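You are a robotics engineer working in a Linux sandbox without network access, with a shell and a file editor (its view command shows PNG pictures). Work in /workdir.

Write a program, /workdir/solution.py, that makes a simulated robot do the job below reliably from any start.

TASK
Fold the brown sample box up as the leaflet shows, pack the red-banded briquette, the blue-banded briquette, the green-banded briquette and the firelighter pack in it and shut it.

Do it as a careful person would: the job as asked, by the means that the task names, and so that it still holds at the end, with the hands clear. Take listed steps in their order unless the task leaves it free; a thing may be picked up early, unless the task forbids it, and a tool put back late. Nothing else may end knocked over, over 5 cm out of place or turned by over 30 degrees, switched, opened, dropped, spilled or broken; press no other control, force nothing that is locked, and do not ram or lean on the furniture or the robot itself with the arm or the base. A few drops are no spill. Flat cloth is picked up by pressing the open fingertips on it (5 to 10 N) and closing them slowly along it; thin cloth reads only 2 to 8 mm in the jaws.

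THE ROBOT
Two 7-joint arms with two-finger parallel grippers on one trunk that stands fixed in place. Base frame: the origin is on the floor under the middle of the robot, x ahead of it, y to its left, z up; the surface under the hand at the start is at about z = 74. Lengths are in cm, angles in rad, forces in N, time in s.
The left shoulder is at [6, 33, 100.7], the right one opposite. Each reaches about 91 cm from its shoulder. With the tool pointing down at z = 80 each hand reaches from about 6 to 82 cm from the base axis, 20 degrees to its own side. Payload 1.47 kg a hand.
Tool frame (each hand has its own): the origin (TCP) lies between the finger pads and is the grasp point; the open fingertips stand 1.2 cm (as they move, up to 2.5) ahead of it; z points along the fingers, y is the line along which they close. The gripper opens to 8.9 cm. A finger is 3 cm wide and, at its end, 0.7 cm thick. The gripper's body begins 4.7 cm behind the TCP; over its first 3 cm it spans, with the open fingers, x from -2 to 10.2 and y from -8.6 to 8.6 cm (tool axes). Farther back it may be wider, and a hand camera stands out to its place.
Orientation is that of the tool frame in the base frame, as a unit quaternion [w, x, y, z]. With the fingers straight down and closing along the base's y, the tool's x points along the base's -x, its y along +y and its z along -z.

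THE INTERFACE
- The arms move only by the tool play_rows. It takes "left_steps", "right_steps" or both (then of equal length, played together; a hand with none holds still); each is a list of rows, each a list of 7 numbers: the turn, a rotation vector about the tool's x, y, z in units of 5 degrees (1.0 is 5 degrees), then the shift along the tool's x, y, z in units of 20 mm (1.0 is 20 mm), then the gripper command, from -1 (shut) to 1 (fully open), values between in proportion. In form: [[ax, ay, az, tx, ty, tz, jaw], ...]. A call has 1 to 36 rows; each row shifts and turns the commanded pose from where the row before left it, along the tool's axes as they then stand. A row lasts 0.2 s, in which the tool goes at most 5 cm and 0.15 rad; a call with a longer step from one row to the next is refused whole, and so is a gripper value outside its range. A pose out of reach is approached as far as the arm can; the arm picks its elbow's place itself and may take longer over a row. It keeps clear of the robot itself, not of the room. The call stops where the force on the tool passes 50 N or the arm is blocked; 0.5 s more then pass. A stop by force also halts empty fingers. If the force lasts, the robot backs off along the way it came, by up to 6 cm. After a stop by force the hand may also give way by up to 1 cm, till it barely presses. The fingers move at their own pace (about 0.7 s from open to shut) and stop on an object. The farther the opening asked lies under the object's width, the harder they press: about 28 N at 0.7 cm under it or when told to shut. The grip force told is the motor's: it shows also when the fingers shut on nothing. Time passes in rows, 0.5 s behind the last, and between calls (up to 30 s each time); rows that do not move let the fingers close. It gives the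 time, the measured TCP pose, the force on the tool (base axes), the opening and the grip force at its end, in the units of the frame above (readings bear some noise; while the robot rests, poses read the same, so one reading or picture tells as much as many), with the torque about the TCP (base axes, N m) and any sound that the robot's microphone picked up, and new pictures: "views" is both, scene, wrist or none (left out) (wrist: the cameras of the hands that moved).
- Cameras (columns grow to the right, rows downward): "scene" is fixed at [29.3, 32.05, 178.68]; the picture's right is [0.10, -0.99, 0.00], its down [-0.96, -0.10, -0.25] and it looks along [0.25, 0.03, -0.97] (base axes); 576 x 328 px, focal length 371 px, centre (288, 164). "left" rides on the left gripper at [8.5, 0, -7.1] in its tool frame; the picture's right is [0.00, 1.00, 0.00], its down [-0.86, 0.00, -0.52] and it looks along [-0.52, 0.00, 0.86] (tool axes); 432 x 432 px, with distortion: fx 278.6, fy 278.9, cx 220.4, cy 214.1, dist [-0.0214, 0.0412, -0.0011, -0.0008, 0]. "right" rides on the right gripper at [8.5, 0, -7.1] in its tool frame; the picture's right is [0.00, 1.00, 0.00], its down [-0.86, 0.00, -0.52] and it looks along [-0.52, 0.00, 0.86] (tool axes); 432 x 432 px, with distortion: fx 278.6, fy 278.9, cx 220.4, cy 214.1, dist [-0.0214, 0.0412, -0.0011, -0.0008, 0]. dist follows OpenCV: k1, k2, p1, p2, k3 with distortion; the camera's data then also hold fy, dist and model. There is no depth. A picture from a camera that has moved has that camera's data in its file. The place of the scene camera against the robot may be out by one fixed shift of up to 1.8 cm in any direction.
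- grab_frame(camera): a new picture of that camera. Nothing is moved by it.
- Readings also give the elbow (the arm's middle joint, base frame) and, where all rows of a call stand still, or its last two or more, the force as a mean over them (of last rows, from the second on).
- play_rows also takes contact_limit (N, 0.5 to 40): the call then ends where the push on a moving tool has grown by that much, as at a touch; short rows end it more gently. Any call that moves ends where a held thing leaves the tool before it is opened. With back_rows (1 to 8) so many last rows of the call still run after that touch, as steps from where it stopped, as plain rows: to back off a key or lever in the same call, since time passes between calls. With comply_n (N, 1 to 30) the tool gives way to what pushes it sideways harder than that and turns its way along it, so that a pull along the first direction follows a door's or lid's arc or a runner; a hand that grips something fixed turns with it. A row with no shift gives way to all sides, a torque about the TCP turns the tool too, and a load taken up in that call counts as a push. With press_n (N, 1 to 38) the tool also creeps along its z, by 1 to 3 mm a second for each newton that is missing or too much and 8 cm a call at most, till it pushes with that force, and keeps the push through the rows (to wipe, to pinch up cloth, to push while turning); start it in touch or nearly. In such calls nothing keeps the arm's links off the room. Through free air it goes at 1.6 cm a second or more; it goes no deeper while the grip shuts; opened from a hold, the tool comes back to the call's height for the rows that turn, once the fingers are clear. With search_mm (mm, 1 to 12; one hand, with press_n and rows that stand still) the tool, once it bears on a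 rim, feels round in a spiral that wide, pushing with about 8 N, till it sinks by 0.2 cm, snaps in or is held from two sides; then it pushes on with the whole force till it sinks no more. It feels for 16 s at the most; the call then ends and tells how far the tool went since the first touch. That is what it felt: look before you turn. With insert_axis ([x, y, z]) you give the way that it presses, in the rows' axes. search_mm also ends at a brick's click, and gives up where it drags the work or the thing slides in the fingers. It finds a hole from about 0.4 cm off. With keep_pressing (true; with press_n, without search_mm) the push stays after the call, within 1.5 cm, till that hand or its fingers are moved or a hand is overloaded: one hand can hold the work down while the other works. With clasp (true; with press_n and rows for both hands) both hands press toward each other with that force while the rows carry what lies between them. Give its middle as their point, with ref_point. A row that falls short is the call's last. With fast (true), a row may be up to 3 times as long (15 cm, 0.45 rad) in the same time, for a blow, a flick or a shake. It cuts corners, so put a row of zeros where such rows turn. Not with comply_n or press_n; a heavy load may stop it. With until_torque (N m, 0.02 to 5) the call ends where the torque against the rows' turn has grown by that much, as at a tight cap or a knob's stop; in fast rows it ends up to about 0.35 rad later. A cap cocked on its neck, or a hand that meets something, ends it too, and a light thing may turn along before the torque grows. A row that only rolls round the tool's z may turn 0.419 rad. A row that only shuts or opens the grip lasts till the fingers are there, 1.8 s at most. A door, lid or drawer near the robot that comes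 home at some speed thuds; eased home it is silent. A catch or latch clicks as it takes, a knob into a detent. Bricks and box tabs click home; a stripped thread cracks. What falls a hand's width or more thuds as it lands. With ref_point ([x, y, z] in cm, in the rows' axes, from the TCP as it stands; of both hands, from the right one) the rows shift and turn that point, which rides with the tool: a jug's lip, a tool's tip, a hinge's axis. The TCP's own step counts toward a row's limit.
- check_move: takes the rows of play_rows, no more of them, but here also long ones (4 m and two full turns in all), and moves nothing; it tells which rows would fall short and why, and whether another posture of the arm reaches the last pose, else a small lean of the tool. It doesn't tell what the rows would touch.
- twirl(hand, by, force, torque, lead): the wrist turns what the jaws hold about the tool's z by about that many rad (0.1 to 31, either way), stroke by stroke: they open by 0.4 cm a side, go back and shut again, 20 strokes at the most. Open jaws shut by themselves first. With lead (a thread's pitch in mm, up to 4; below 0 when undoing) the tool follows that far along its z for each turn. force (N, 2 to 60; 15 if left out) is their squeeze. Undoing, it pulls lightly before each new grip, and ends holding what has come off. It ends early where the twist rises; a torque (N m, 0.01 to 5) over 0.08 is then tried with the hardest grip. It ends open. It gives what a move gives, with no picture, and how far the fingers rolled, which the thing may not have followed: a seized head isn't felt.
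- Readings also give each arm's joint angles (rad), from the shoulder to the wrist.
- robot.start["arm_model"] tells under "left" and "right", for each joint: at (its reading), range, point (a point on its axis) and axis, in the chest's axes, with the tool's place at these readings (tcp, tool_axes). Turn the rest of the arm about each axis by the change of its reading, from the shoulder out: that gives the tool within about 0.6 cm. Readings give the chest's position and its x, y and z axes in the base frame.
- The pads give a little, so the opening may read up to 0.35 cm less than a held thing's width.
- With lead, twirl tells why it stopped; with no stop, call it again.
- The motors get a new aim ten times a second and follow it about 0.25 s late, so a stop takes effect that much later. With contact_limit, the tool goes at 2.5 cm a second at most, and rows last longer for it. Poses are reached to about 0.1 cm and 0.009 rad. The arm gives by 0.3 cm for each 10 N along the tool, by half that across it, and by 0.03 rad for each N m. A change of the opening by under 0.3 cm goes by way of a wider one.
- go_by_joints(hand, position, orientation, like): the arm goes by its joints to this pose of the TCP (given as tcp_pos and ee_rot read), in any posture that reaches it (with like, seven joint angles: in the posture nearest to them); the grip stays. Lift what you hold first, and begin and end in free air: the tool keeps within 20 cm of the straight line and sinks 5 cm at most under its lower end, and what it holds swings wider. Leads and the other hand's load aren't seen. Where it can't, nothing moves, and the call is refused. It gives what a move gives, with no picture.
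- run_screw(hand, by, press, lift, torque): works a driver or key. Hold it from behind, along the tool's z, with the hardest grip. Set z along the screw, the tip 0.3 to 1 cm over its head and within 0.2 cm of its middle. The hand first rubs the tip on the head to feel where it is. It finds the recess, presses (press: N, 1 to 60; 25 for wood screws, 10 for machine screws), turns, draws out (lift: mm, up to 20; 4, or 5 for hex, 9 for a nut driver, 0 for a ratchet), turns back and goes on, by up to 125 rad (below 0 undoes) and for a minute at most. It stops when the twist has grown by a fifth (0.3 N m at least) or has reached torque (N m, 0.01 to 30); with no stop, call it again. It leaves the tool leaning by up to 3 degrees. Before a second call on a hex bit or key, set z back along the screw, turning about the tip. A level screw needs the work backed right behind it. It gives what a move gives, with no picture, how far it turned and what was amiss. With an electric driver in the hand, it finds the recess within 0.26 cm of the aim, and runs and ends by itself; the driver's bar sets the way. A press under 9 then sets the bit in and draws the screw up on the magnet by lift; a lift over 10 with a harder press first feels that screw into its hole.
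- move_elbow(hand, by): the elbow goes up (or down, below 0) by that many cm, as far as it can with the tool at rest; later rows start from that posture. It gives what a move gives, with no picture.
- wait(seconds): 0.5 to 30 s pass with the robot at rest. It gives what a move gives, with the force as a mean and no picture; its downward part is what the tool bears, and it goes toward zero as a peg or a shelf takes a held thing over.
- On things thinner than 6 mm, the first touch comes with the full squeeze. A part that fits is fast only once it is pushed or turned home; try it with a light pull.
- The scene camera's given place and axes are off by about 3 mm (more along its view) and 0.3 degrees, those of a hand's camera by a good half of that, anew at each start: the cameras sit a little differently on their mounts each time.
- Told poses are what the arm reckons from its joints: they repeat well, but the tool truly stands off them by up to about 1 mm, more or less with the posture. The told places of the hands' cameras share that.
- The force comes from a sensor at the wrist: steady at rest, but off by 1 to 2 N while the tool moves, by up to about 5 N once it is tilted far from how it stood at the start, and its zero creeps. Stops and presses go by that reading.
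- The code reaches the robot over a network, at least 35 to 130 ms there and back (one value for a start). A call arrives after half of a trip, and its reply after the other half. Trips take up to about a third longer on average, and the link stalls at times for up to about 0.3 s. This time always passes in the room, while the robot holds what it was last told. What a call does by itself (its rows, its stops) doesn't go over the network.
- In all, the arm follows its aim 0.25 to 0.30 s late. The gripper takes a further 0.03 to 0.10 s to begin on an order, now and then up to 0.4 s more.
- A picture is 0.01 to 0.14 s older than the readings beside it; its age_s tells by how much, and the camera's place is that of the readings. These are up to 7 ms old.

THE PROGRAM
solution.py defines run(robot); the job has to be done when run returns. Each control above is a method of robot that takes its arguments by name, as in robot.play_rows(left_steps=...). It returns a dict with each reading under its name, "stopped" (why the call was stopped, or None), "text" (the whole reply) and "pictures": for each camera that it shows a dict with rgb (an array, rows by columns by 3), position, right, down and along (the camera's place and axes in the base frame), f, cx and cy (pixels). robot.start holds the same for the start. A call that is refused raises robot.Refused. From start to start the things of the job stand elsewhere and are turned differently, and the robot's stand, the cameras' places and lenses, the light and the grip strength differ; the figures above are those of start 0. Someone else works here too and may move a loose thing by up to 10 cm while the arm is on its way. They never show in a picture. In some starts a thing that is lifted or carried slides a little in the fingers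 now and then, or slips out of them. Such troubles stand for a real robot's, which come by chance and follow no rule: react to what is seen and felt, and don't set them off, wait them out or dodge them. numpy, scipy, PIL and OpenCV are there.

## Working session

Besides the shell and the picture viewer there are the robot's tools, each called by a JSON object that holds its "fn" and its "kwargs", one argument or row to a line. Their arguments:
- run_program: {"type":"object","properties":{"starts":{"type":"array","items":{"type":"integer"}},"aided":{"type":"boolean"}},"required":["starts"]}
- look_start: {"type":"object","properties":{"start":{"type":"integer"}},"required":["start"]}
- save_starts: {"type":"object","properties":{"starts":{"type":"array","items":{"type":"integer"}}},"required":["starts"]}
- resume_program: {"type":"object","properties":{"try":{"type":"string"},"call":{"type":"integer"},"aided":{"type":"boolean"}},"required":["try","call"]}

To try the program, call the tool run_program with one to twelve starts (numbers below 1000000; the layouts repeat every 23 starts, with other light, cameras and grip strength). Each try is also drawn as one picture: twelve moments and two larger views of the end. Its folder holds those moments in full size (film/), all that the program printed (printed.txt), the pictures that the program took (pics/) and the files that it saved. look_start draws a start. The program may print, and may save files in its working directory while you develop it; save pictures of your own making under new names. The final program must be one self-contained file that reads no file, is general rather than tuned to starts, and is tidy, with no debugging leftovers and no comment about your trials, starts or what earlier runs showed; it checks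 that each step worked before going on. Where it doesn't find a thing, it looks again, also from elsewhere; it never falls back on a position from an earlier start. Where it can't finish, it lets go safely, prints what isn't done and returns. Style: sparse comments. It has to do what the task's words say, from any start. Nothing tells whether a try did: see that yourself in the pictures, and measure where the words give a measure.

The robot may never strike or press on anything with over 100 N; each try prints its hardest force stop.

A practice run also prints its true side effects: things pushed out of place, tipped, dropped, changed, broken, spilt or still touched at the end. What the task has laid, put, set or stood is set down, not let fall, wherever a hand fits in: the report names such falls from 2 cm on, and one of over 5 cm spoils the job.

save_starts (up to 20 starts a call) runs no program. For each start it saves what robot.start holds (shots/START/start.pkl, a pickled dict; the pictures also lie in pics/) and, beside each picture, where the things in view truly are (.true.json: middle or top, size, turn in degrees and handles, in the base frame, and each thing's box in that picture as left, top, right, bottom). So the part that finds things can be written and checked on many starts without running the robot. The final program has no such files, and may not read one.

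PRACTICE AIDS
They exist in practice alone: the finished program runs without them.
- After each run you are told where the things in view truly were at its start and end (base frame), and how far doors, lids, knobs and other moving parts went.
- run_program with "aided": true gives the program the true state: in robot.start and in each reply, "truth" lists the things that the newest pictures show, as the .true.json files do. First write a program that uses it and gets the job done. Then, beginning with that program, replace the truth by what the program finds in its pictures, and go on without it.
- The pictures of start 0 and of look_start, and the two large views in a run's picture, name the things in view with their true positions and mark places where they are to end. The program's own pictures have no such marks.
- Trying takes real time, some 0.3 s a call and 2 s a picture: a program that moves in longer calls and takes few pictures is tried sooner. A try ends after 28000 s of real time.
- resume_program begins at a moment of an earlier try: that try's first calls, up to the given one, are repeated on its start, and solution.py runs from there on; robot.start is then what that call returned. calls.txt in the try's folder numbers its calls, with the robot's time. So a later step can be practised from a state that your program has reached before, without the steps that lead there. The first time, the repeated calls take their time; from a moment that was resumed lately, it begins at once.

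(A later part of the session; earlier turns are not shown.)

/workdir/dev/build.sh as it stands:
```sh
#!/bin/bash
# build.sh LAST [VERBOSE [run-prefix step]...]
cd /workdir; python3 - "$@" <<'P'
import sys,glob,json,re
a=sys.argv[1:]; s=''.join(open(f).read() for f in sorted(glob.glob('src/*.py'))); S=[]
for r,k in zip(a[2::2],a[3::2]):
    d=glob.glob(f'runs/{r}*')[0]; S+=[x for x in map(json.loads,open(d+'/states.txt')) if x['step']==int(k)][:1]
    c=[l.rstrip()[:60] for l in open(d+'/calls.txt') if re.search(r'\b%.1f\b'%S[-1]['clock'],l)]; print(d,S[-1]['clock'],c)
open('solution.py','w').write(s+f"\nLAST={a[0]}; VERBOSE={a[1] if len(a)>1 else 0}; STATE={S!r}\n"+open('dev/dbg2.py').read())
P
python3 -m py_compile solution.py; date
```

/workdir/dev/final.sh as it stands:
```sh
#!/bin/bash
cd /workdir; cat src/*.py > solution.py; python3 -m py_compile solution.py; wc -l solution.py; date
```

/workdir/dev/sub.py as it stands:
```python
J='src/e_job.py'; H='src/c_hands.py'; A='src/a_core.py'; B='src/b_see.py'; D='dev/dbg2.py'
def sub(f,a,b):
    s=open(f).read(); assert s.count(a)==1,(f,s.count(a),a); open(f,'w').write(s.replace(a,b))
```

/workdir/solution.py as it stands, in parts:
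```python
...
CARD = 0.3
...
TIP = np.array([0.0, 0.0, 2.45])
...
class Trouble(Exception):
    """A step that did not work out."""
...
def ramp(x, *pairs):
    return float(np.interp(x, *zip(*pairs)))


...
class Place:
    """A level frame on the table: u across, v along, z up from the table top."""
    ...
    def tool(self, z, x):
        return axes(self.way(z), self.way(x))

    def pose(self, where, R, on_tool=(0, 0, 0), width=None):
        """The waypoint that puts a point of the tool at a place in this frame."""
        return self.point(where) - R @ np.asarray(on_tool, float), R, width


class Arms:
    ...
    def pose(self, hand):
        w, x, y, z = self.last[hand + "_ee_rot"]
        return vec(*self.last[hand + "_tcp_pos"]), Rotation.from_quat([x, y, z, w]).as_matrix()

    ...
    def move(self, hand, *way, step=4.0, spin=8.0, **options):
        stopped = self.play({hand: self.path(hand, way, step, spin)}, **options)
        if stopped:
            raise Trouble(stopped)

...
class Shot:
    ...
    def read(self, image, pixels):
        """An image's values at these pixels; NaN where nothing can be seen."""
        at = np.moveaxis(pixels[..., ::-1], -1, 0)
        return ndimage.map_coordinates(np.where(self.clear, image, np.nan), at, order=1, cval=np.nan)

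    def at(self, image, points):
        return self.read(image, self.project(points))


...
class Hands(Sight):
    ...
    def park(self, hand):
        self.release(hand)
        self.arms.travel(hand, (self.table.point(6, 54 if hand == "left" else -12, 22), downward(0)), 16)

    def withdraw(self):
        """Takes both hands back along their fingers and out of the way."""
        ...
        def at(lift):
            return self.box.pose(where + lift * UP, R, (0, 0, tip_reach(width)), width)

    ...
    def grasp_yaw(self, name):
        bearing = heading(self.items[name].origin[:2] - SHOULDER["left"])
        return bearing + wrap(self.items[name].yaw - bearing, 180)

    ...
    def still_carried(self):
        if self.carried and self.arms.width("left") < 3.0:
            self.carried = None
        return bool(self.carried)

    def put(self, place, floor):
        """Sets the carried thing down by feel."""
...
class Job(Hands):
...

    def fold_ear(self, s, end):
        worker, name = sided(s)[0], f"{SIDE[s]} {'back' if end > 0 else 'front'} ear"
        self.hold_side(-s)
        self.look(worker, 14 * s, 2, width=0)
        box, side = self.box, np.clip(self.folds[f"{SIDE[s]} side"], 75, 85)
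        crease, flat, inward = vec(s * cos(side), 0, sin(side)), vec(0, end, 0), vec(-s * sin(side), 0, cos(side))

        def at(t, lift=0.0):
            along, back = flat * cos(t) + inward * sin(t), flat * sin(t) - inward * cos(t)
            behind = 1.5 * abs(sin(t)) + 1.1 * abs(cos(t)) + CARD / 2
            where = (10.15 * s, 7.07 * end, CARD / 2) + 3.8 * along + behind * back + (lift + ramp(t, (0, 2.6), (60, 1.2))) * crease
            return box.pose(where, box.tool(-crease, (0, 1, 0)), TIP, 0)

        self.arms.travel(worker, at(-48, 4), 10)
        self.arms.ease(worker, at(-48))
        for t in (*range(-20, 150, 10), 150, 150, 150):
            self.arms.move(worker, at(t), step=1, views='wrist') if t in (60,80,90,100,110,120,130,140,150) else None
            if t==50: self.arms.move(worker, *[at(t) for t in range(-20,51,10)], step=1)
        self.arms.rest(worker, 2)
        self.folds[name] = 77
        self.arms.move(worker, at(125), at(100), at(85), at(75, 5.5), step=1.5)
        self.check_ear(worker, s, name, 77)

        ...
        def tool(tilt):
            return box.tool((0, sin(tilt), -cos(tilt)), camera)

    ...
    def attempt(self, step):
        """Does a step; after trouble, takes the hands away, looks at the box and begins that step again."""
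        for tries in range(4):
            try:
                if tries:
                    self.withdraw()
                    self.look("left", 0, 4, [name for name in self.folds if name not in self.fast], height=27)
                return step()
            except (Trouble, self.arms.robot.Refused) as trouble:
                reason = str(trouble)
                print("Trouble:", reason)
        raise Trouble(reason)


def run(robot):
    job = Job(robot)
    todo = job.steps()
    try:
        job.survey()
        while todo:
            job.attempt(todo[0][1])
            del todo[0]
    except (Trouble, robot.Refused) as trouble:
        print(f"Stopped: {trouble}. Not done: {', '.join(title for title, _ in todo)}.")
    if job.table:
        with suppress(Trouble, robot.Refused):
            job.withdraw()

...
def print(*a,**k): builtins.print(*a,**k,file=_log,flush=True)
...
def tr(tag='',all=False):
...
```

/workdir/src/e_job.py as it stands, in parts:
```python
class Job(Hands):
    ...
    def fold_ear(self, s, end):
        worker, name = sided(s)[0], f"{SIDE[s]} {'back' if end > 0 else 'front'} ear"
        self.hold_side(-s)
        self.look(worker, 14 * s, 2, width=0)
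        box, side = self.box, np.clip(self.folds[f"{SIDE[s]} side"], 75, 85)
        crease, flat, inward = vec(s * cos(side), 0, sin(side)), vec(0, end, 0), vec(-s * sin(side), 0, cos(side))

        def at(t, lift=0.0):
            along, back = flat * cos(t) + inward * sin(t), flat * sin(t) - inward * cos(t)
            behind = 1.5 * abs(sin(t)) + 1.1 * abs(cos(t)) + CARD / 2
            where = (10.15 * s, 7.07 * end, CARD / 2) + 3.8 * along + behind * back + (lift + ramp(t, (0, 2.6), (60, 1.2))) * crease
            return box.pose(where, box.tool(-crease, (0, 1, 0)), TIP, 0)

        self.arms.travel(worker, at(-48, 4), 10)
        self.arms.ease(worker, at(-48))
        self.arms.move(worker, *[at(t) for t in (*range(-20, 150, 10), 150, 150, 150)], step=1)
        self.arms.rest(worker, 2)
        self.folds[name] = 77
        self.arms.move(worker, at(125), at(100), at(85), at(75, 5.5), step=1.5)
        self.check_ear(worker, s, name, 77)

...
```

{"fn": "resume_program", "kwargs": {
  "try": "053_start247",
  "call": 186,
  "aided": true
}}

```text
start 247: the program ran to its end; ended at 371 s after 24 calls; force stops 0; side effects: sample box left side is still touched; picture: runs/054_start247/film.png
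truly, at the start (base frame, cm): brown sample box middle [52.0, 18.3, 74.1], turned -107.0 degrees; red-banded briquette middle [41.3, 37.4, 75.7], turned 11.0 degrees; brown sample box inside top [52.2, 18.2, 74.3], turned -107.0 degrees; blue-banded briquette middle [48.3, 51.9, 75.7], turned -177.0 degrees; green-banded briquette middle [53.2, 37.5, 75.7], turned 18.0 degrees; firelighter pack middle [65.7, 43.3, 75.3], turned 174.0 degrees; brown sample box right side middle [48.4, 6.2, 74.1], turned to 0.0 degrees (shut 90.0, open 0.0); brown sample box right front ear middle [38.8, 9.1, 74.1], turned to -0.0 degrees (shut 90.0, open 0.0); brown sample box right back ear middle [57.8, 3.4, 74.1], turned to 0.0 degrees (shut 90.0, open 0.0); brown sample box front wall middle [42.6, 21.1, 74.1], turned to -0.0 degrees (shut 90.0, open 0.0); brown sample box wall top middle [39.9, 21.9, 74.1], turned to -0.0 degrees (shut 90.0, open 0.0); brown sample box back wall middle [61.5, 15.5, 74.1], turned to -0.0 degrees (shut 90.0, open 0.0); brown sample box inner wall middle [37.3, 22.7, 74.1], turned to -0.0 degrees (shut 90.0, open 0.0); brown sample box left front ear middle [46.1, 33.2, 74.1], turned to -0.0 degrees (shut 90.0, open 0.0); brown sample box right lid wing middle [67.4, 1.6, 74.1], turned to 0.0 degrees (shut 90.0, open 0.0); brown sample box lid middle [70.4, 12.8, 74.1], turned to -0.0 degrees (shut 90.0, open 0.0)
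truly, at the end (base frame, cm): brown sample box middle [47.7, 13.9, 74.1], turned -90.0 degrees; red-banded briquette middle [41.3, 37.4, 75.7], turned 11.0 degrees; brown sample box inside top [47.9, 13.9, 74.3], turned -90.0 degrees; blue-banded briquette middle [48.3, 51.9, 75.7], turned -177.0 degrees; green-banded briquette middle [53.2, 37.5, 75.7], turned 18.0 degrees; firelighter pack middle [65.7, 43.3, 75.3], turned 174.0 degrees; brown sample box left side middle [47.7, 24.1, 76.6], turned to 89.8 degrees (shut 90.0, open 0.0); brown sample box left back ear middle [55.2, 21.3, 76.6], turned to 81.1 degrees (shut 90.0, open 0.0); brown sample box left front ear middle [40.1, 21.3, 76.6], turned to 78.0 degrees (shut 90.0, open 0.0); brown sample box back wall middle [57.6, 13.9, 74.1], turned to 0.1 degrees (shut 90.0, open 0.0); brown sample box left lid wing middle [67.3, 25.4, 74.2], turned to 0.1 degrees (shut 90.0, open 0.0); brown sample box front wall middle [37.8, 14.0, 74.2], turned to -0.0 degrees (shut 90.0, open 0.0); brown sample box right back ear middle [55.3, 6.1, 76.9], turned to 78.5 degrees (shut 90.0, open 0.0); brown sample box lid middle [66.9, 13.8, 74.2], turned to -0.1 degrees (shut 90.0, open 0.0); brown sample box wall top middle [35.0, 14.0, 74.2], turned to 0.0 degrees (shut 90.0, open 0.0); brown sample box right side middle [47.6, 3.5, 76.6], turned to 82.9 degrees (shut 90.0, open 0.0)
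truly, parts that move: brown sample box right side turns from 90 (shut) to 0 (open) degrees: 0 at the start, 0 to 161.1 on the way, 82.9 at the end; brown sample box right front ear turns from 90 (shut) to 0 (open) degrees: -0 at the start, -78.7 to 144 on the way, 80.8 at the end; brown sample box right back ear turns from 90 (shut) to 0 (open) degrees: 0 at the start, -78.6 to 144.9 on the way, 78.5 at the end; brown sample box front wall turns from 90 (shut) to 0 (open) degrees: -0 at the start, -0.3 to -0 on the way, -0 at the end; brown sample box wall top turns from 90 (shut) to 0 (open) degrees: -0 at the start, -0 to -0 on the way, 0 at the end; brown sample box back wall turns from 90 (shut) to 0 (open) degrees: -0 at the start, -0.1 to 0.1 on the way, 0.1 at the end; brown sample box inner wall turns from 90 (shut) to 0 (open) degrees: -0 at the start, -0 to -0 on the way, 0 at the end; brown sample box left front ear turns from 90 (shut) to 0 (open) degrees: -0 at the start, -78.8 to 144.5 on the way, 78 at the end
```

```bash
cd /workdir && cat runs/054_start247/log.txt | cut -c1-200; sed -n 186,200p runs/053_start247/calls.txt | cut -c1-260; ls runs/054_start247/pics | tail -12
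```

```text
343s === 8 the right front ear box(47.6,13.9,-90) RS=83 LS=90 LFE=78 RBE=78 LBE=81 lF[ 0 -3 12]
345s   fit#1 OK [13.7 17.8] -90.0 err [-0.18 -0.04 -0.02] 76 0.82 RS=90/83 RFE=-42 RBE=77/78 LS=95/90 LFE=77/78 LBE=77/81 
351s     fold_ear:1059 r w0.0 box(47.7,13.9,-90) RFE=-40 lF[ 0 -2 12]
353s     fold_ear:1062 r w0.0 box(47.7,13.9,-90) RS=92 RFE=41 lF[ 0 -2 12]
354s     fold_ear:1061 r w0.0 box(47.7,13.9,-90) RFE=53 lF[ 0 -2 12]
355s     fold_ear:1061 r w0.0 box(47.7,13.9,-90) RFE=76 lF[ 0 -2 12]
356s     fold_ear:1061 r w0.0 box(47.7,13.9,-90) RFE=88 lF[ 0 -2 12]
357s     fold_ear:1061 r w0.0 box(47.7,13.9,-90) RFE=96 lF[ 0 -2 11]
358s     fold_ear:1061 r w0.0 box(47.7,13.9,-90) RFE=108 lF[ 0 -2 12]
359s     fold_ear:1061 r w0.0 box(47.7,13.9,-90) RFE=117 lF[-1 -1 12]
360s     fold_ear:1061 r w0.0 box(47.7,13.9,-90) RFE=126 lF[-1 -1 12]
361s     fold_ear:1061 r w0.0 box(47.7,13.9,-90) RS=86 RFE=135 lF[-1 -1 12]
362s     fold_ear:1061 r w0.0 box(47.7,13.9,-90) RS=84 RFE=144 lF[-1 -2 12]
362s     fold_ear:1061 r w0.0 box(47.7,13.9,-90) lF[-1 -1 11]
363s     fold_ear:1061 r w0.0 box(47.7,13.9,-90) lF[ 0 -1 11]
364s     fold_ear:1063 r w0.0 box(47.7,13.9,-90) lF[ 0 -1 11]
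367s     fold_ear:1065 r w0.0 box(47.7,13.9,-90) RFE=81 lF[-1 -1 11]
371s   fit#2 OK [13.8 17.8] -90.0 err [-0.18 -0.08  0.02] 81 0.82 RS=83/83 RFE=75/81 RBE=77/78 LS=95/90 LFE=77/78 LBE=77/81 
371s === DONE box(47.7,13.9,-90) RS=83 LS=90 RFE=81 LFE=78 RBE=78 LBE=81 lF[-1 -1 11]
186 342.9 s wait
187 343.1 s grab_frame
188 344.6 s play_rows
189 345.7 s wait
190 345.9 s grab_frame
191 347.8 s play_rows
192 348.9 s play_rows
193 351.2 s play_rows
194 356.3 s play_rows
195 357.4 s play_rows
196 359.9 s play_rows
197 360.9 s play_rows
198 362.6 s play_rows
199 363.8 s wait
200 363.9 s grab_frame
238_right.json
238_right.png
239_right.json
239_right.png
240_right.json
240_right.png
241_right.json
241_right.png
242_right.json
242_right.png
248_right.json
248_right.png
```

```bash
cd /workdir && python3 - <<'P'
exec(open('dev/sub.py').read())
sub(J,"""            where = (10.15 * s, 7.07 * end, CARD / 2) + 3.8 * along + behind * back + (lift + ramp(t, (0, 2.6), (60, 1.2))) * crease
            return box.pose(where, box.tool(-crease, (0, 1, 0)), TIP, 0)
""","""            height = lift + ramp(t, (0, 2.6), (50, 1.0), (105, 1.9), (140, 1.2))
            where = (10.15 * s, 7.07 * end, CARD / 2) + 3.8 * along + behind * back + height * crease
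            return box.pose(where, box.tool(-crease, (0, 1, 0)), TIP, 0)
""")
sub(J,"""        self.arms.move(worker, *[at(t) for t in (*range(-20, 150, 10), 150, 150, 150)], step=1)
""","""        self.arms.move(worker, *[at(t) for t in (*range(-20, 150, 10), 150, 150, 150)], step=1, contact_limit=12)
""")
sub(J,"""    def fold_ear(self, s, end):
""","""    def fold_ear(self, s, end):
        \"\"\"Sweeps an ear inward; the finger rises on the way, which keeps the ear's corner out of the base's slot.\"\"\"
""")
P
dev/build.sh 8 1 053_start247 8 053_start249 8 053_start259 8
python3 - <<'P'
s=open('/workdir/solution.py').read()
old="self.arms.move(worker, *[at(t) for t in (*range(-20, 150, 10), 150, 150, 150)], step=1, contact_limit=12)\n"
new="""for ts in (range(-20,51,10),(60,70,80),(90,100),(110,120),(130,140,150,150,150)):
            self.arms.move(worker, *[at(t) for t in ts], step=1, contact_limit=12, views='wrist'); tr('',True)
"""
assert old in s
open('/workdir/solution.py','w').write(s.replace(old,new))
P
```

```text
runs/053_start247 342.9 ['186 342.9 s wait']
runs/053_start249 340.4 ['199 340.4 s wait', '200 340.4 s grab_frame']
runs/053_start259 396.0 ['220 396.0 s wait']
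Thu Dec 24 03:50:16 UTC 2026
```

{"fn": "resume_program", "kwargs": {
  "try": "053_start247",
  "call": 186,
  "aided": true
}}

```text
start 247: the program ran to its end; ended at 368 s after 17 calls; force stops 0; side effects: sample box left side is still touched; picture: runs/055_start247/film.png
truly, at the start (base frame, cm): brown sample box middle [52.0, 18.3, 74.1], turned -107.0 degrees; red-banded briquette middle [41.3, 37.4, 75.7], turned 11.0 degrees; brown sample box inside top [52.2, 18.2, 74.3], turned -107.0 degrees; blue-banded briquette middle [48.3, 51.9, 75.7], turned -177.0 degrees; green-banded briquette middle [53.2, 37.5, 75.7], turned 18.0 degrees; firelighter pack middle [65.7, 43.3, 75.3], turned 174.0 degrees; brown sample box right side middle [48.4, 6.2, 74.1], turned to 0.0 degrees (shut 90.0, open 0.0); brown sample box right front ear middle [38.8, 9.1, 74.1], turned to -0.0 degrees (shut 90.0, open 0.0); brown sample box right back ear middle [57.8, 3.4, 74.1], turned to 0.0 degrees (shut 90.0, open 0.0); brown sample box front wall middle [42.6, 21.1, 74.1], turned to -0.0 degrees (shut 90.0, open 0.0); brown sample box wall top middle [39.9, 21.9, 74.1], turned to -0.0 degrees (shut 90.0, open 0.0); brown sample box back wall middle [61.5, 15.5, 74.1], turned to -0.0 degrees (shut 90.0, open 0.0); brown sample box inner wall middle [37.3, 22.7, 74.1], turned to -0.0 degrees (shut 90.0, open 0.0); brown sample box left front ear middle [46.1, 33.2, 74.1], turned to -0.0 degrees (shut 90.0, open 0.0); brown sample box right lid wing middle [67.4, 1.6, 74.1], turned to 0.0 degrees (shut 90.0, open 0.0); brown sample box lid middle [70.4, 12.8, 74.1], turned to -0.0 degrees (shut 90.0, open 0.0)
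truly, at the end (base frame, cm): brown sample box middle [47.7, 13.9, 74.1], turned -90.0 degrees; red-banded briquette middle [41.3, 37.4, 75.7], turned 11.0 degrees; brown sample box inside top [47.9, 13.9, 74.3], turned -90.0 degrees; blue-banded briquette middle [48.3, 51.9, 75.7], turned -177.0 degrees; green-banded briquette middle [53.2, 37.5, 75.7], turned 18.0 degrees; firelighter pack middle [65.7, 43.3, 75.3], turned 174.0 degrees; brown sample box left side middle [47.7, 24.1, 76.6], turned to 89.8 degrees (shut 90.0, open 0.0); brown sample box left back ear middle [55.2, 21.3, 76.6], turned to 81.1 degrees (shut 90.0, open 0.0); brown sample box left front ear middle [40.1, 21.3, 76.6], turned to 78.0 degrees (shut 90.0, open 0.0); brown sample box back wall middle [57.6, 13.9, 74.1], turned to 0.1 degrees (shut 90.0, open 0.0); brown sample box left lid wing middle [67.3, 25.4, 74.2], turned to 0.1 degrees (shut 90.0, open 0.0); brown sample box front wall middle [37.8, 14.0, 74.2], turned to 0.0 degrees (shut 90.0, open 0.0); brown sample box right back ear middle [55.3, 6.1, 76.9], turned to 78.5 degrees (shut 90.0, open 0.0); brown sample box lid middle [66.9, 13.8, 74.2], turned to -0.1 degrees (shut 90.0, open 0.0); brown sample box wall top middle [35.0, 14.0, 74.2], turned to 0.0 degrees (shut 90.0, open 0.0); brown sample box right side middle [47.6, 3.4, 76.6], turned to 82.2 degrees (shut 90.0, open 0.0)
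truly, parts that move: brown sample box right side turns from 90 (shut) to 0 (open) degrees: 0 at the start, 0 to 91.7 on the way, 82.2 at the end; brown sample box right front ear turns from 90 (shut) to 0 (open) degrees: -0 at the start, -40.2 to 144 on the way, 78.2 at the end; brown sample box right back ear turns from 90 (shut) to 0 (open) degrees: 0 at the start, 0 to 78.5 on the way, 78.5 at the end; brown sample box front wall turns from 90 (shut) to 0 (open) degrees: -0 at the start, -0 to -0 on the way, 0 at the end; brown sample box wall top turns from 90 (shut) to 0 (open) degrees: -0 at the start, -0 to -0 on the way, 0 at the end; brown sample box back wall turns from 90 (shut) to 0 (open) degrees: -0 at the start, -0 to 0.1 on the way, 0.1 at the end; brown sample box inner wall turns from 90 (shut) to 0 (open) degrees: -0 at the start, -0 to -0 on the way, 0 at the end; brown sample box left front ear turns from 90 (shut) to 0 (open) degrees: -0 at the start, -0 to 78.1 on the way, 78 at the end
```

```bash
cd /workdir && grep -v fold_ear: runs/055_start247/log.txt | cut -c1-200
```

```text
343s === 8 the right front ear box(47.6,13.9,-90) RS=83 LS=90 LFE=78 RBE=78 LBE=81 lF[ 0 -3 12]
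345s   fit#1 OK [13.7 17.8] -90.0 err [-0.17 -0.06 -0.03] 76 0.81 RS=90/83 RFE=-42 RBE=77/78 LS=96/90 LFE=77/78 LBE=77/81 
354s  box(47.7,13.9,-90) RS=92 LS=90 RFE=42 LFE=78 RBE=78 LBE=81 lF[ 0 -2 12]
356s  box(47.7,13.9,-90) RS=91 LS=90 RFE=76 LFE=78 RBE=78 LBE=81 lF[ 0 -2 11]
357s  box(47.7,13.9,-90) RS=90 LS=90 RFE=97 LFE=78 RBE=78 LBE=81 lF[ 0 -2 11]
359s  box(47.7,13.9,-90) RS=90 LS=90 RFE=117 LFE=78 RBE=78 LBE=81 lF[ 0 -2 12]
361s  box(47.7,13.9,-90) RS=83 LS=90 RFE=144 LFE=78 RBE=78 LBE=81 lF[ 0 -2 11]
368s   fit#2 OK [13.8 17.8] -90.0 err [-0.22 -0.11 -0.01] 83 0.84 RS=82/82 RFE=75/78 RBE=77/78 LS=95/90 LFE=77/78 LBE=77/81 
368s === DONE box(47.7,13.9,-90) RS=82 LS=90 RFE=78 LFE=78 RBE=78 LBE=81 lF[-1 -1 11]
```

```bash
cd /workdir && python3 - <<'P'
exec(open('dev/sub.py').read())
sub(J,'''        raise Trouble(reason)


def run(robot):''','''        raise Trouble(reason)

    def leave(self):
        """Takes the hands away; a thing that is still held goes back where it was taken."""
        self.withdraw()
        if self.still_carried():
            self.put(Place(*self.items[self.carried].origin[:2], self.grasp_yaw(self.carried)), 0)
            self.park("left")


def run(robot):''')
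sub(J,'''            job.withdraw()''','''            job.leave()''')
P
dev/final.sh; python3 -m pyflakes solution.py 2>&1 | head; python3 - <<'P'
import re,ast
s=open('/workdir/solution.py').read(); t=ast.parse(s)
for n in ast.walk(t):
    if isinstance(n,(ast.FunctionDef,ast.ClassDef)) and len(re.findall(r'\b'+n.name+r'\b',s))<2: print('unused',n.name)
    if isinstance(n,ast.FunctionDef):
        st={x.id for x in ast.walk(n) if isinstance(x,ast.Name) and isinstance(x.ctx,ast.Store)}|{a.arg for a in n.args.args}
        ld={x.id for x in ast.walk(n) if isinstance(x,ast.Name) and isinstance(x.ctx,ast.Load)}
        if st-ld-{'_'}: print(n.name,st-ld-{'_'})
for n in t.body:
    if isinstance(n,ast.Assign) and len(re.findall(r'\b'+n.targets[0].id+r'\b',s))<2: print('unused',n.targets[0].id)
print(max(map(len,s.splitlines())), s.count('#'))
P
cp -r src tmp/src_056; python3 -c "
for s in range(1000,1024): print(s, s%23, end=' | ')"
```

```text
1374 solution.py
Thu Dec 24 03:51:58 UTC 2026
python3.13: No module named pyflakes
136 0
1000 11 | 1001 12 | 1002 13 | 1003 14 | 1004 15 | 1005 16 | 1006 17 | 1007 18 | 1008 19 | 1009 20 | 1010 21 | 1011 22 | 1012 0 | 1013 1 | 1014 2 | 1015 3 | 1016 4 | 1017 5 | 1018 6 | 1019 7 | 1020 8 | 1021 9 | 1022 10 | 1023 11 | 
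```

{"fn": "run_program", "kwargs": {
  "starts": [1000,1001,1002,1003,1004,1005,1006,1007,1008,1009,1010,1011]
}}

```text
start 1000: the program ran to its end; ended at 873 s after 484 calls; force stops 0; side effects: none; picture: runs/056_start1000/film.png
truly, at the start (base frame, cm): brown sample box middle [57.0, 15.0, 74.1], turned -98.0 degrees; red-banded briquette middle [50.7, 36.8, 75.7], turned 174.0 degrees; brown sample box inside top [57.1, 15.0, 74.3], turned -98.0 degrees; blue-banded briquette middle [74.7, 46.0, 75.7], turned 32.0 degrees; green-banded briquette middle [63.1, 38.2, 75.7], turned -131.0 degrees; firelighter pack middle [60.7, 56.4, 75.3], turned -33.0 degrees; brown sample box right front ear middle [45.4, 3.8, 74.1], turned to -0.0 degrees (shut 90.0, open 0.0); brown sample box front wall middle [47.2, 16.3, 74.1], turned to -0.0 degrees (shut 90.0, open 0.0); brown sample box wall top middle [44.4, 16.7, 74.1], turned to -0.0 degrees (shut 90.0, open 0.0); brown sample box inner wall middle [41.7, 17.0, 74.1], turned to -0.0 degrees (shut 90.0, open 0.0); brown sample box right side middle [55.3, 2.5, 74.1], turned to 0.0 degrees (shut 90.0, open 0.0); brown sample box left front ear middle [48.7, 28.8, 74.1], turned to -0.0 degrees (shut 90.0, open 0.0); brown sample box right back ear middle [65.1, 1.2, 74.1], turned to 0.0 degrees (shut 90.0, open 0.0); brown sample box back wall middle [66.8, 13.7, 74.1], turned to -0.0 degrees (shut 90.0, open 0.0); brown sample box left side middle [58.6, 27.5, 74.1], turned to 0.0 degrees (shut 90.0, open 0.0); brown sample box left back ear middle [68.4, 26.2, 74.1], turned to 0.0 degrees (shut 90.0, open 0.0)
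truly, at the end (base frame, cm): brown sample box middle [49.6, 13.8, 74.1], turned 90.0 degrees; red-banded briquette middle [49.5, 7.0, 76.1], turned 180.0 degrees; brown sample box inside top [49.5, 13.8, 74.3], turned 90.0 degrees; blue-banded briquette middle [49.4, 10.5, 76.1], turned 0.0 degrees; green-banded briquette middle [49.6, 14.7, 76.1], turned 180.0 degrees; firelighter pack middle [49.7, 20.0, 75.6], turned 0.0 degrees; brown sample box left lid wing middle [49.3, 4.1, 77.3], turned to 89.2 degrees (shut 90.0, open 0.0); brown sample box left side middle [49.7, 3.7, 76.6], turned to 89.5 degrees (shut 90.0, open 0.0); folded green t-shirt middle [65.7, -22.0, 77.1], turned -89.0 degrees; brown sample box left back ear middle [42.6, 6.4, 76.6], turned to 89.4 degrees (shut 90.0, open 0.0); folded green t-shirt middle [66.0, -21.6, 75.0], turned -91.0 degrees; brown sample box right lid wing middle [49.2, 23.5, 77.3], turned to 90.5 degrees (shut 90.0, open 0.0); brown sample box right side middle [49.6, 24.0, 76.6], turned to 89.6 degrees (shut 90.0, open 0.0); brown sample box lid middle [48.9, 13.8, 79.2], turned to 91.7 degrees (shut 90.0, open 0.0); brown sample box right back ear middle [42.5, 21.2, 76.6], turned to 89.4 degrees (shut 90.0, open 0.0); brown sample box back wall middle [42.1, 13.8, 76.6], turned to 87.3 degrees (shut 90.0, open 0.0)
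truly, parts that move: brown sample box right front ear turns from 90 (shut) to 0 (open) degrees: -0 at the start, -77.8 to 146.3 on the way, 89.6 at the end; brown sample box front wall turns from 90 (shut) to 0 (open) degrees: -0 at the start, -0.4 to 90.6 on the way, 89.4 at the end; brown sample box wall top turns from 90 (shut) to 0 (open) degrees: -0 at the start, -0 to 96.9 on the way, 86.7 at the end; brown sample box inner wall turns from 90 (shut) to 0 (open) degrees: -0 at the start, -0 to 109.9 on the way, 92.4 at the end; brown sample box right side turns from 90 (shut) to 0 (open) degrees: 0 at the start, 0 to 160.8 on the way, 89.6 at the end; brown sample box left front ear turns from 90 (shut) to 0 (open) degrees: -0 at the start, -78.7 to 146.6 on the way, 89.6 at the end; brown sample box right back ear turns from 90 (shut) to 0 (open) degrees: 0 at the start, -77.8 to 170.3 on the way, 89.4 at the end; brown sample box back wall turns from 90 (shut) to 0 (open) degrees: -0 at the start, -0 to 87.3 on the way, 87.3 at the end

start 1001: the program ran to its end; ended at 945 s after 525 calls; force stops 0; side effects: none; picture: runs/056_start1001/film.png
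truly, at the start (base frame, cm): brown sample box middle [53.9, 18.0, 74.1], turned -105.0 degrees; red-banded briquette middle [44.2, 44.1, 75.7], turned -69.0 degrees; brown sample box inside top [54.1, 18.0, 74.3], turned -105.0 degrees; blue-banded briquette middle [43.0, 56.5, 75.7], turned 147.0 degrees; green-banded briquette middle [72.3, 48.5, 75.7], turned 103.0 degrees; firelighter pack middle [58.6, 58.5, 75.3], turned 13.0 degrees; brown sample box right side middle [50.7, 5.8, 74.1], turned to 0.0 degrees (shut 90.0, open 0.0); brown sample box right front ear middle [41.0, 8.4, 74.1], turned to -0.0 degrees (shut 90.0, open 0.0); brown sample box right back ear middle [60.2, 3.4, 74.1], turned to 0.0 degrees (shut 90.0, open 0.0); brown sample box front wall middle [44.3, 20.5, 74.1], turned to -0.0 degrees (shut 90.0, open 0.0); brown sample box wall top middle [41.6, 21.2, 74.1], turned to -0.0 degrees (shut 90.0, open 0.0); brown sample box inner wall middle [39.0, 21.9, 74.1], turned to 0.0 degrees (shut 90.0, open 0.0); brown sample box back wall middle [63.5, 15.5, 74.1], turned to -0.0 degrees (shut 90.0, open 0.0); brown sample box left front ear middle [47.4, 32.8, 74.1], turned to -0.0 degrees (shut 90.0, open 0.0); brown sample box right lid wing middle [69.9, 1.9, 74.1], turned to 0.0 degrees (shut 90.0, open 0.0); folded green t-shirt middle [60.7, -17.0, 77.1], turned -89.0 degrees
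truly, at the end (base frame, cm): brown sample box middle [49.7, 18.5, 74.1], turned 90.0 degrees; red-banded briquette middle [49.8, 11.6, 76.1], turned 1.0 degrees; brown sample box inside top [49.6, 18.5, 74.3], turned 90.0 degrees; blue-banded briquette middle [49.7, 15.3, 76.1], turned -179.0 degrees; green-banded briquette middle [49.7, 18.8, 76.1], turned -179.0 degrees; firelighter pack middle [49.9, 24.2, 75.6], turned 0.0 degrees; folded green t-shirt middle [60.7, -17.0, 77.1], turned -89.0 degrees; brown sample box left lid wing middle [49.4, 8.8, 77.3], turned to 89.5 degrees (shut 90.0, open 0.0); brown sample box left side middle [49.8, 8.4, 76.6], turned to 89.6 degrees (shut 90.0, open 0.0); brown sample box left back ear middle [42.7, 11.1, 76.6], turned to 90.1 degrees (shut 90.0, open 0.0); folded green t-shirt middle [61.0, -16.6, 75.0], turned -91.0 degrees; brown sample box right lid wing middle [49.3, 28.2, 77.3], turned to 90.5 degrees (shut 90.0, open 0.0); brown sample box right side middle [49.7, 28.7, 76.6], turned to 89.5 degrees (shut 90.0, open 0.0); brown sample box lid middle [49.0, 18.5, 79.1], turned to 91.9 degrees (shut 90.0, open 0.0); brown sample box back wall middle [42.2, 18.5, 76.6], turned to 87.4 degrees (shut 90.0, open 0.0); brown sample box right back ear middle [42.6, 25.9, 76.6], turned to 90.2 degrees (shut 90.0, open 0.0)
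truly, parts that move: brown sample box right side turns from 90 (shut) to 0 (open) degrees: 0 at the start, 0 to 160.9 on the way, 89.5 at the end; brown sample box right front ear turns from 90 (shut) to 0 (open) degrees: -0 at the start, -78.2 to 145.4 on the way, 89.6 at the end; brown sample box right back ear turns from 90 (shut) to 0 (open) degrees: 0 at the start, -78.1 to 167.6 on the way, 90.2 at the end; brown sample box front wall turns from 90 (shut) to 0 (open) degrees: -0 at the start, -0.3 to 90.6 on the way, 89.4 at the end; brown sample box wall top turns from 90 (shut) to 0 (open) degrees: -0 at the start, -0 to 95.6 on the way, 83.2 at the end; brown sample box inner wall turns from 90 (shut) to 0 (open) degrees: 0 at the start, 0 to 107 on the way, 95.9 at the end; brown sample box back wall turns from 90 (shut) to 0 (open) degrees: -0 at the start, -0.1 to 87.4 on the way, 87.4 at the end; brown sample box left front ear turns from 90 (shut) to 0 (open) degrees: -0 at the start, -78.6 to 145.9 on the way, 89.6 at the end

start 1002: the program ran to its end; ended at 1022 s after 572 calls; force stops 0; side effects: none; picture: runs/056_start1002/film.png
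truly, at the start (base frame, cm): brown sample box middle [46.7, 10.0, 74.1], turned -107.0 degrees; red-banded briquette middle [56.3, 31.4, 75.7], turned -27.0 degrees; brown sample box inside top [46.8, 9.9, 74.3], turned -107.0 degrees; blue-banded briquette middle [41.8, 36.3, 75.7], turned -54.0 degrees; green-banded briquette middle [49.8, 49.1, 75.7], turned -176.0 degrees; firelighter pack middle [63.6, 44.3, 75.3], turned 97.0 degrees; brown sample box right side middle [43.0, -2.1, 74.1], turned to 0.0 degrees (shut 90.0, open 0.0); brown sample box back wall middle [56.1, 7.1, 74.1], turned to -0.0 degrees (shut 90.0, open 0.0); brown sample box right back ear middle [52.4, -4.9, 74.1], turned to 0.0 degrees (shut 90.0, open 0.0); brown sample box front wall middle [37.2, 12.8, 74.1], turned to -0.0 degrees (shut 90.0, open 0.0); brown sample box right front ear middle [33.4, 0.8, 74.1], turned to -0.0 degrees (shut 90.0, open 0.0); brown sample box wall top middle [34.5, 13.6, 74.1], turned to -0.0 degrees (shut 90.0, open 0.0); brown sample box inner wall middle [31.9, 14.4, 74.1], turned to -0.0 degrees (shut 90.0, open 0.0); brown sample box left side middle [50.3, 22.0, 74.1], turned to 0.0 degrees (shut 90.0, open 0.0); brown sample box lid middle [65.1, 4.4, 74.1], turned to 0.0 degrees (shut 90.0, open 0.0); brown sample box right lid wing middle [62.0, -6.7, 74.1], turned to 0.0 degrees (shut 90.0, open 0.0)
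truly, at the end (base frame, cm): brown sample box middle [49.7, 8.7, 74.1], turned 91.0 degrees; red-banded briquette middle [49.8, 2.0, 76.1], turned 1.0 degrees; brown sample box inside top [49.6, 8.7, 74.3], turned 91.0 degrees; blue-banded briquette middle [49.7, 5.5, 76.1], turned 1.0 degrees; green-banded briquette middle [49.7, 9.0, 76.1], turned -179.0 degrees; firelighter pack middle [50.0, 14.3, 75.6], turned 1.0 degrees; folded green t-shirt middle [60.7, -27.0, 77.1], turned -89.0 degrees; brown sample box left lid wing middle [49.5, -1.0, 77.3], turned to 89.3 degrees (shut 90.0, open 0.0); brown sample box left side middle [49.9, -1.5, 76.6], turned to 89.6 degrees (shut 90.0, open 0.0); brown sample box left back ear middle [42.7, 1.2, 76.6], turned to 89.7 degrees (shut 90.0, open 0.0); folded green t-shirt middle [61.0, -26.6, 75.0], turned -91.0 degrees; brown sample box right lid wing middle [49.2, 18.4, 77.3], turned to 90.4 degrees (shut 90.0, open 0.0); brown sample box right side middle [49.6, 18.9, 76.6], turned to 89.6 degrees (shut 90.0, open 0.0); brown sample box right back ear middle [42.6, 16.0, 76.6], turned to 89.6 degrees (shut 90.0, open 0.0); brown sample box lid middle [49.0, 8.7, 79.1], turned to 91.9 degrees (shut 90.0, open 0.0); brown sample box back wall middle [42.2, 8.6, 76.6], turned to 87.4 degrees (shut 90.0, open 0.0)
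truly, parts that move: brown sample box right side turns from 90 (shut) to 0 (open) degrees: 0 at the start, 0 to 160.9 on the way, 89.6 at the end; brown sample box back wall turns from 90 (shut) to 0 (open) degrees: -0 at the start, -0.1 to 87.4 on the way, 87.4 at the end; brown sample box right back ear turns from 90 (shut) to 0 (open) degrees: 0 at the start, -78.1 to 169.1 on the way, 89.6 at the end; brown sample box front wall turns from 90 (shut) to 0 (open) degrees: -0 at the start, -0.3 to 90.5 on the way, 89.4 at the end; brown sample box right front ear turns from 90 (shut) to 0 (open) degrees: -0 at the start, -78.1 to 144.9 on the way, 89.6 at the end; brown sample box wall top turns from 90 (shut) to 0 (open) degrees: -0 at the start, -0 to 97.6 on the way, 85.7 at the end; brown sample box inner wall turns from 90 (shut) to 0 (open) degrees: -0 at the start, -0 to 107.2 on the way, 93.5 at the end; brown sample box left side turns from 90 (shut) to 0 (open) degrees: 0 at the start, 0 to 161.3 on the way, 89.6 at the end
Trouble: stopped in row 5 (left hand): the held thing left the tool; the commanded pose is now the measured one

start 1003: the program ran to its end; ended at 1002 s after 562 calls; force stops 0; side effects: none; picture: runs/056_start1003/film.png
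truly, at the start (base frame, cm): brown sample box middle [55.6, 18.1, 74.1], turned -127.0 degrees; red-banded briquette middle [66.0, 37.3, 75.7], turned -63.0 degrees; brown sample box inside top [55.7, 18.0, 74.3], turned -127.0 degrees; blue-banded briquette middle [45.7, 50.2, 75.7], turned 88.0 degrees; green-banded briquette middle [67.5, 56.3, 75.7], turned 169.0 degrees; firelighter pack middle [54.3, 42.1, 75.3], turned -142.0 degrees; brown sample box right side middle [48.0, 8.1, 74.1], turned to 0.0 degrees (shut 90.0, open 0.0); brown sample box right back ear middle [55.8, 2.1, 74.1], turned to 0.0 degrees (shut 90.0, open 0.0); brown sample box right front ear middle [40.0, 14.1, 74.1], turned to -0.0 degrees (shut 90.0, open 0.0); brown sample box back wall middle [63.5, 12.1, 74.1], turned to 0.0 degrees (shut 90.0, open 0.0); brown sample box front wall middle [47.7, 24.1, 74.1], turned to -0.0 degrees (shut 90.0, open 0.0); brown sample box right lid wing middle [64.1, -2.9, 74.1], turned to 0.0 degrees (shut 90.0, open 0.0); brown sample box wall top middle [45.5, 25.8, 74.1], turned to -0.0 degrees (shut 90.0, open 0.0); brown sample box inner wall middle [43.3, 27.4, 74.1], turned to 0.0 degrees (shut 90.0, open 0.0); brown sample box lid middle [70.9, 6.5, 74.1], turned to 0.0 degrees (shut 90.0, open 0.0); brown sample box left side middle [63.2, 28.2, 74.1], turned to 0.0 degrees (shut 90.0, open 0.0)
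truly, at the end (base frame, cm): brown sample box middle [49.5, 13.7, 74.1], turned 90.0 degrees; red-banded briquette middle [49.8, 7.1, 76.1], turned 1.0 degrees; brown sample box inside top [49.4, 13.7, 74.3], turned 90.0 degrees; blue-banded briquette middle [49.2, 11.2, 76.0], turned 1.0 degrees; green-banded briquette middle [49.4, 14.7, 76.1], turned -179.0 degrees; firelighter pack middle [49.6, 20.1, 75.6], turned -179.0 degrees; brown sample box left lid wing middle [49.2, 4.0, 77.3], turned to 89.8 degrees (shut 90.0, open 0.0); brown sample box left side middle [49.6, 3.5, 76.6], turned to 89.6 degrees (shut 90.0, open 0.0); folded green t-shirt middle [65.7, -22.0, 77.1], turned -89.0 degrees; brown sample box left back ear middle [42.5, 6.2, 76.6], turned to 89.9 degrees (shut 90.0, open 0.0); folded green t-shirt middle [66.0, -21.6, 75.0], turned -91.0 degrees; brown sample box right lid wing middle [49.1, 23.4, 77.3], turned to 89.7 degrees (shut 90.0, open 0.0); brown sample box right side middle [49.5, 23.8, 76.6], turned to 89.6 degrees (shut 90.0, open 0.0); brown sample box lid middle [48.8, 13.7, 79.2], turned to 91.6 degrees (shut 90.0, open 0.0); brown sample box right back ear middle [42.4, 21.0, 76.6], turned to 89.9 degrees (shut 90.0, open 0.0); brown sample box back wall middle [42.0, 13.6, 76.6], turned to 87.4 degrees (shut 90.0, open 0.0)
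truly, parts that move: brown sample box right side turns from 90 (shut) to 0 (open) degrees: 0 at the start, 0 to 160.7 on the way, 89.6 at the end; brown sample box right back ear turns from 90 (shut) to 0 (open) degrees: 0 at the start, -77.4 to 170 on the way, 89.9 at the end; brown sample box right front ear turns from 90 (shut) to 0 (open) degrees: -0 at the start, -77.5 to 149 on the way, 89.6 at the end; brown sample box back wall turns from 90 (shut) to 0 (open) degrees: 0 at the start, -0.1 to 87.4 on the way, 87.4 at the end; brown sample box front wall turns from 90 (shut) to 0 (open) degrees: -0 at the start, -0.5 to 90.6 on the way, 89.4 at the end; brown sample box right lid wing turns from 90 (shut) to 0 (open) degrees: 0 at the start, 0 to 166 on the way, 89.7 at the end; brown sample box wall top turns from 90 (shut) to 0 (open) degrees: -0 at the start, -0 to 97.4 on the way, 85.2 at the end; brown sample box inner wall turns from 90 (shut) to 0 (open) degrees: 0 at the start, 0 to 109.7 on the way, 94 at the end

start 1004: the program ran to its end; ended at 1085 s after 620 calls; force stops 0; side effects: none; picture: runs/056_start1004/film.png
truly, at the start (base frame, cm): brown sample box middle [52.7, 9.5, 74.1], turned -128.0 degrees; red-banded briquette middle [50.6, 42.8, 75.7], turned 160.0 degrees; brown sample box inside top [52.9, 9.4, 74.3], turned -128.0 degrees; blue-banded briquette middle [50.9, 32.8, 75.7], turned 115.0 degrees; green-banded briquette middle [67.0, 33.6, 75.7], turned 6.0 degrees; firelighter pack middle [39.3, 34.1, 75.3], turned 69.0 degrees; brown sample box right side middle [44.9, -0.4, 74.1], turned to -0.0 degrees (shut 90.0, open 0.0); brown sample box right front ear middle [37.1, 5.8, 74.1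], turned to -0.0 degrees (shut 90.0, open 0.0); brown sample box front wall middle [45.0, 15.6, 74.1], turned to -0.0 degrees (shut 90.0, open 0.0); brown sample box wall top middle [42.8, 17.4, 74.1], turned to 0.0 degrees (shut 90.0, open 0.0); brown sample box right back ear middle [52.6, -6.5, 74.1], turned to 0.0 degrees (shut 90.0, open 0.0); brown sample box back wall middle [60.5, 3.4, 74.1], turned to 0.0 degrees (shut 90.0, open 0.0); brown sample box inner wall middle [40.6, 19.1, 74.1], turned to 0.0 degrees (shut 90.0, open 0.0); brown sample box left side middle [60.6, 19.4, 74.1], turned to -0.0 degrees (shut 90.0, open 0.0); brown sample box left front ear middle [52.7, 25.6, 74.1], turned to -0.0 degrees (shut 90.0, open 0.0); brown sample box right lid wing middle [60.9, -11.7, 74.1], turned to 0.0 degrees (shut 90.0, open 0.0)
truly, at the end (base frame, cm): brown sample box middle [49.9, 8.6, 74.1], turned 90.0 degrees; red-banded briquette middle [49.9, 1.9, 76.1], turned -179.0 degrees; brown sample box inside top [49.7, 8.6, 74.3], turned 90.0 degrees; blue-banded briquette middle [49.8, 5.4, 76.1], turned -179.0 degrees; green-banded briquette middle [49.9, 9.4, 76.1], turned 1.0 degrees; firelighter pack middle [50.0, 14.7, 75.6], turned 0.0 degrees; folded green t-shirt middle [60.7, -27.0, 77.1], turned -89.0 degrees; brown sample box left lid wing middle [49.6, -1.1, 77.3], turned to 89.9 degrees (shut 90.0, open 0.0); brown sample box left side middle [50.0, -1.5, 76.6], turned to 89.6 degrees (shut 90.0, open 0.0); brown sample box left back ear middle [42.9, 1.2, 76.6], turned to 89.7 degrees (shut 90.0, open 0.0); folded green t-shirt middle [61.0, -26.6, 75.0], turned -91.0 degrees; brown sample box right lid wing middle [49.5, 18.3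, 77.3], turned to 90.4 degrees (shut 90.0, open 0.0); brown sample box right side middle [49.8, 18.8, 76.6], turned to 89.6 degrees (shut 90.0, open 0.0); brown sample box right back ear middle [42.8, 16.0, 76.6], turned to 89.6 degrees (shut 90.0, open 0.0); brown sample box lid middle [49.2, 8.6, 79.2], turned to 91.6 degrees (shut 90.0, open 0.0); brown sample box back wall middle [42.4, 8.6, 76.6], turned to 87.4 degrees (shut 90.0, open 0.0)
truly, parts that move: brown sample box right side turns from 90 (shut) to 0 (open) degrees: -0 at the start, -0 to 161 on the way, 89.6 at the end; brown sample box right front ear turns from 90 (shut) to 0 (open) degrees: -0 at the start, -78.6 to 147.6 on the way, 89.6 at the end; brown sample box front wall turns from 90 (shut) to 0 (open) degrees: -0 at the start, -0.5 to 90.6 on the way, 89.4 at the end; brown sample box wall top turns from 90 (shut) to 0 (open) degrees: 0 at the start, 0 to 97.3 on the way, 86.8 at the end; brown sample box right back ear turns from 90 (shut) to 0 (open) degrees: 0 at the start, -78.5 to 168.8 on the way, 89.6 at the end; brown sample box back wall turns from 90 (shut) to 0 (open) degrees: 0 at the start, -0.2 to 87.4 on the way, 87.4 at the end; brown sample box inner wall turns from 90 (shut) to 0 (open) degrees: 0 at the start, 0 to 109.1 on the way, 92.3 at the end; brown sample box left side turns from 90 (shut) to 0 (open) degrees: -0 at the start, -0 to 161.5 on the way, 89.6 at the end
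Trouble: stopped in row 11 (left hand): the force on the tool changed by as much as was asked; the commanded pose now lies on the row's line, as far along as the tool got

start 1005: the program ran to its end; ended at 964 s after 522 calls; force stops 0; side effects: none; picture: runs/056_start1005/film.png
truly, at the start (base frame, cm): brown sample box middle [57.8, 14.2, 74.1], turned -115.0 degrees; red-banded briquette middle [44.0, 33.5, 75.7], turned 22.0 degrees; brown sample box inside top [58.0, 14.1, 74.3], turned -115.0 degrees; blue-banded briquette middle [55.0, 48.6, 75.7], turned -6.0 degrees; green-banded briquette middle [42.3, 48.9, 75.7], turned -102.0 degrees; firelighter pack middle [64.5, 36.8, 75.3], turned -16.0 degrees; brown sample box right front ear middle [43.4, 7.0, 74.1], turned to -0.0 degrees (shut 90.0, open 0.0); brown sample box right side middle [52.4, 2.7, 74.1], turned to 0.0 degrees (shut 90.0, open 0.0); brown sample box front wall middle [48.9, 18.4, 74.1], turned to -0.0 degrees (shut 90.0, open 0.0); brown sample box wall top middle [46.3, 19.5, 74.1], turned to -0.0 degrees (shut 90.0, open 0.0); brown sample box inner wall middle [43.9, 20.7, 74.1], turned to -0.0 degrees (shut 90.0, open 0.0); brown sample box left front ear middle [54.1, 29.8, 74.1], turned to -0.0 degrees (shut 90.0, open 0.0); brown sample box right back ear middle [61.3, -1.4, 74.1], turned to 0.0 degrees (shut 90.0, open 0.0); brown sample box back wall middle [66.7, 10.0, 74.1], turned to -0.0 degrees (shut 90.0, open 0.0); brown sample box left side middle [63.2, 25.6, 74.1], turned to 0.0 degrees (shut 90.0, open 0.0); brown sample box right lid wing middle [70.6, -4.6, 74.1], turned to 0.0 degrees (shut 90.0, open 0.0)
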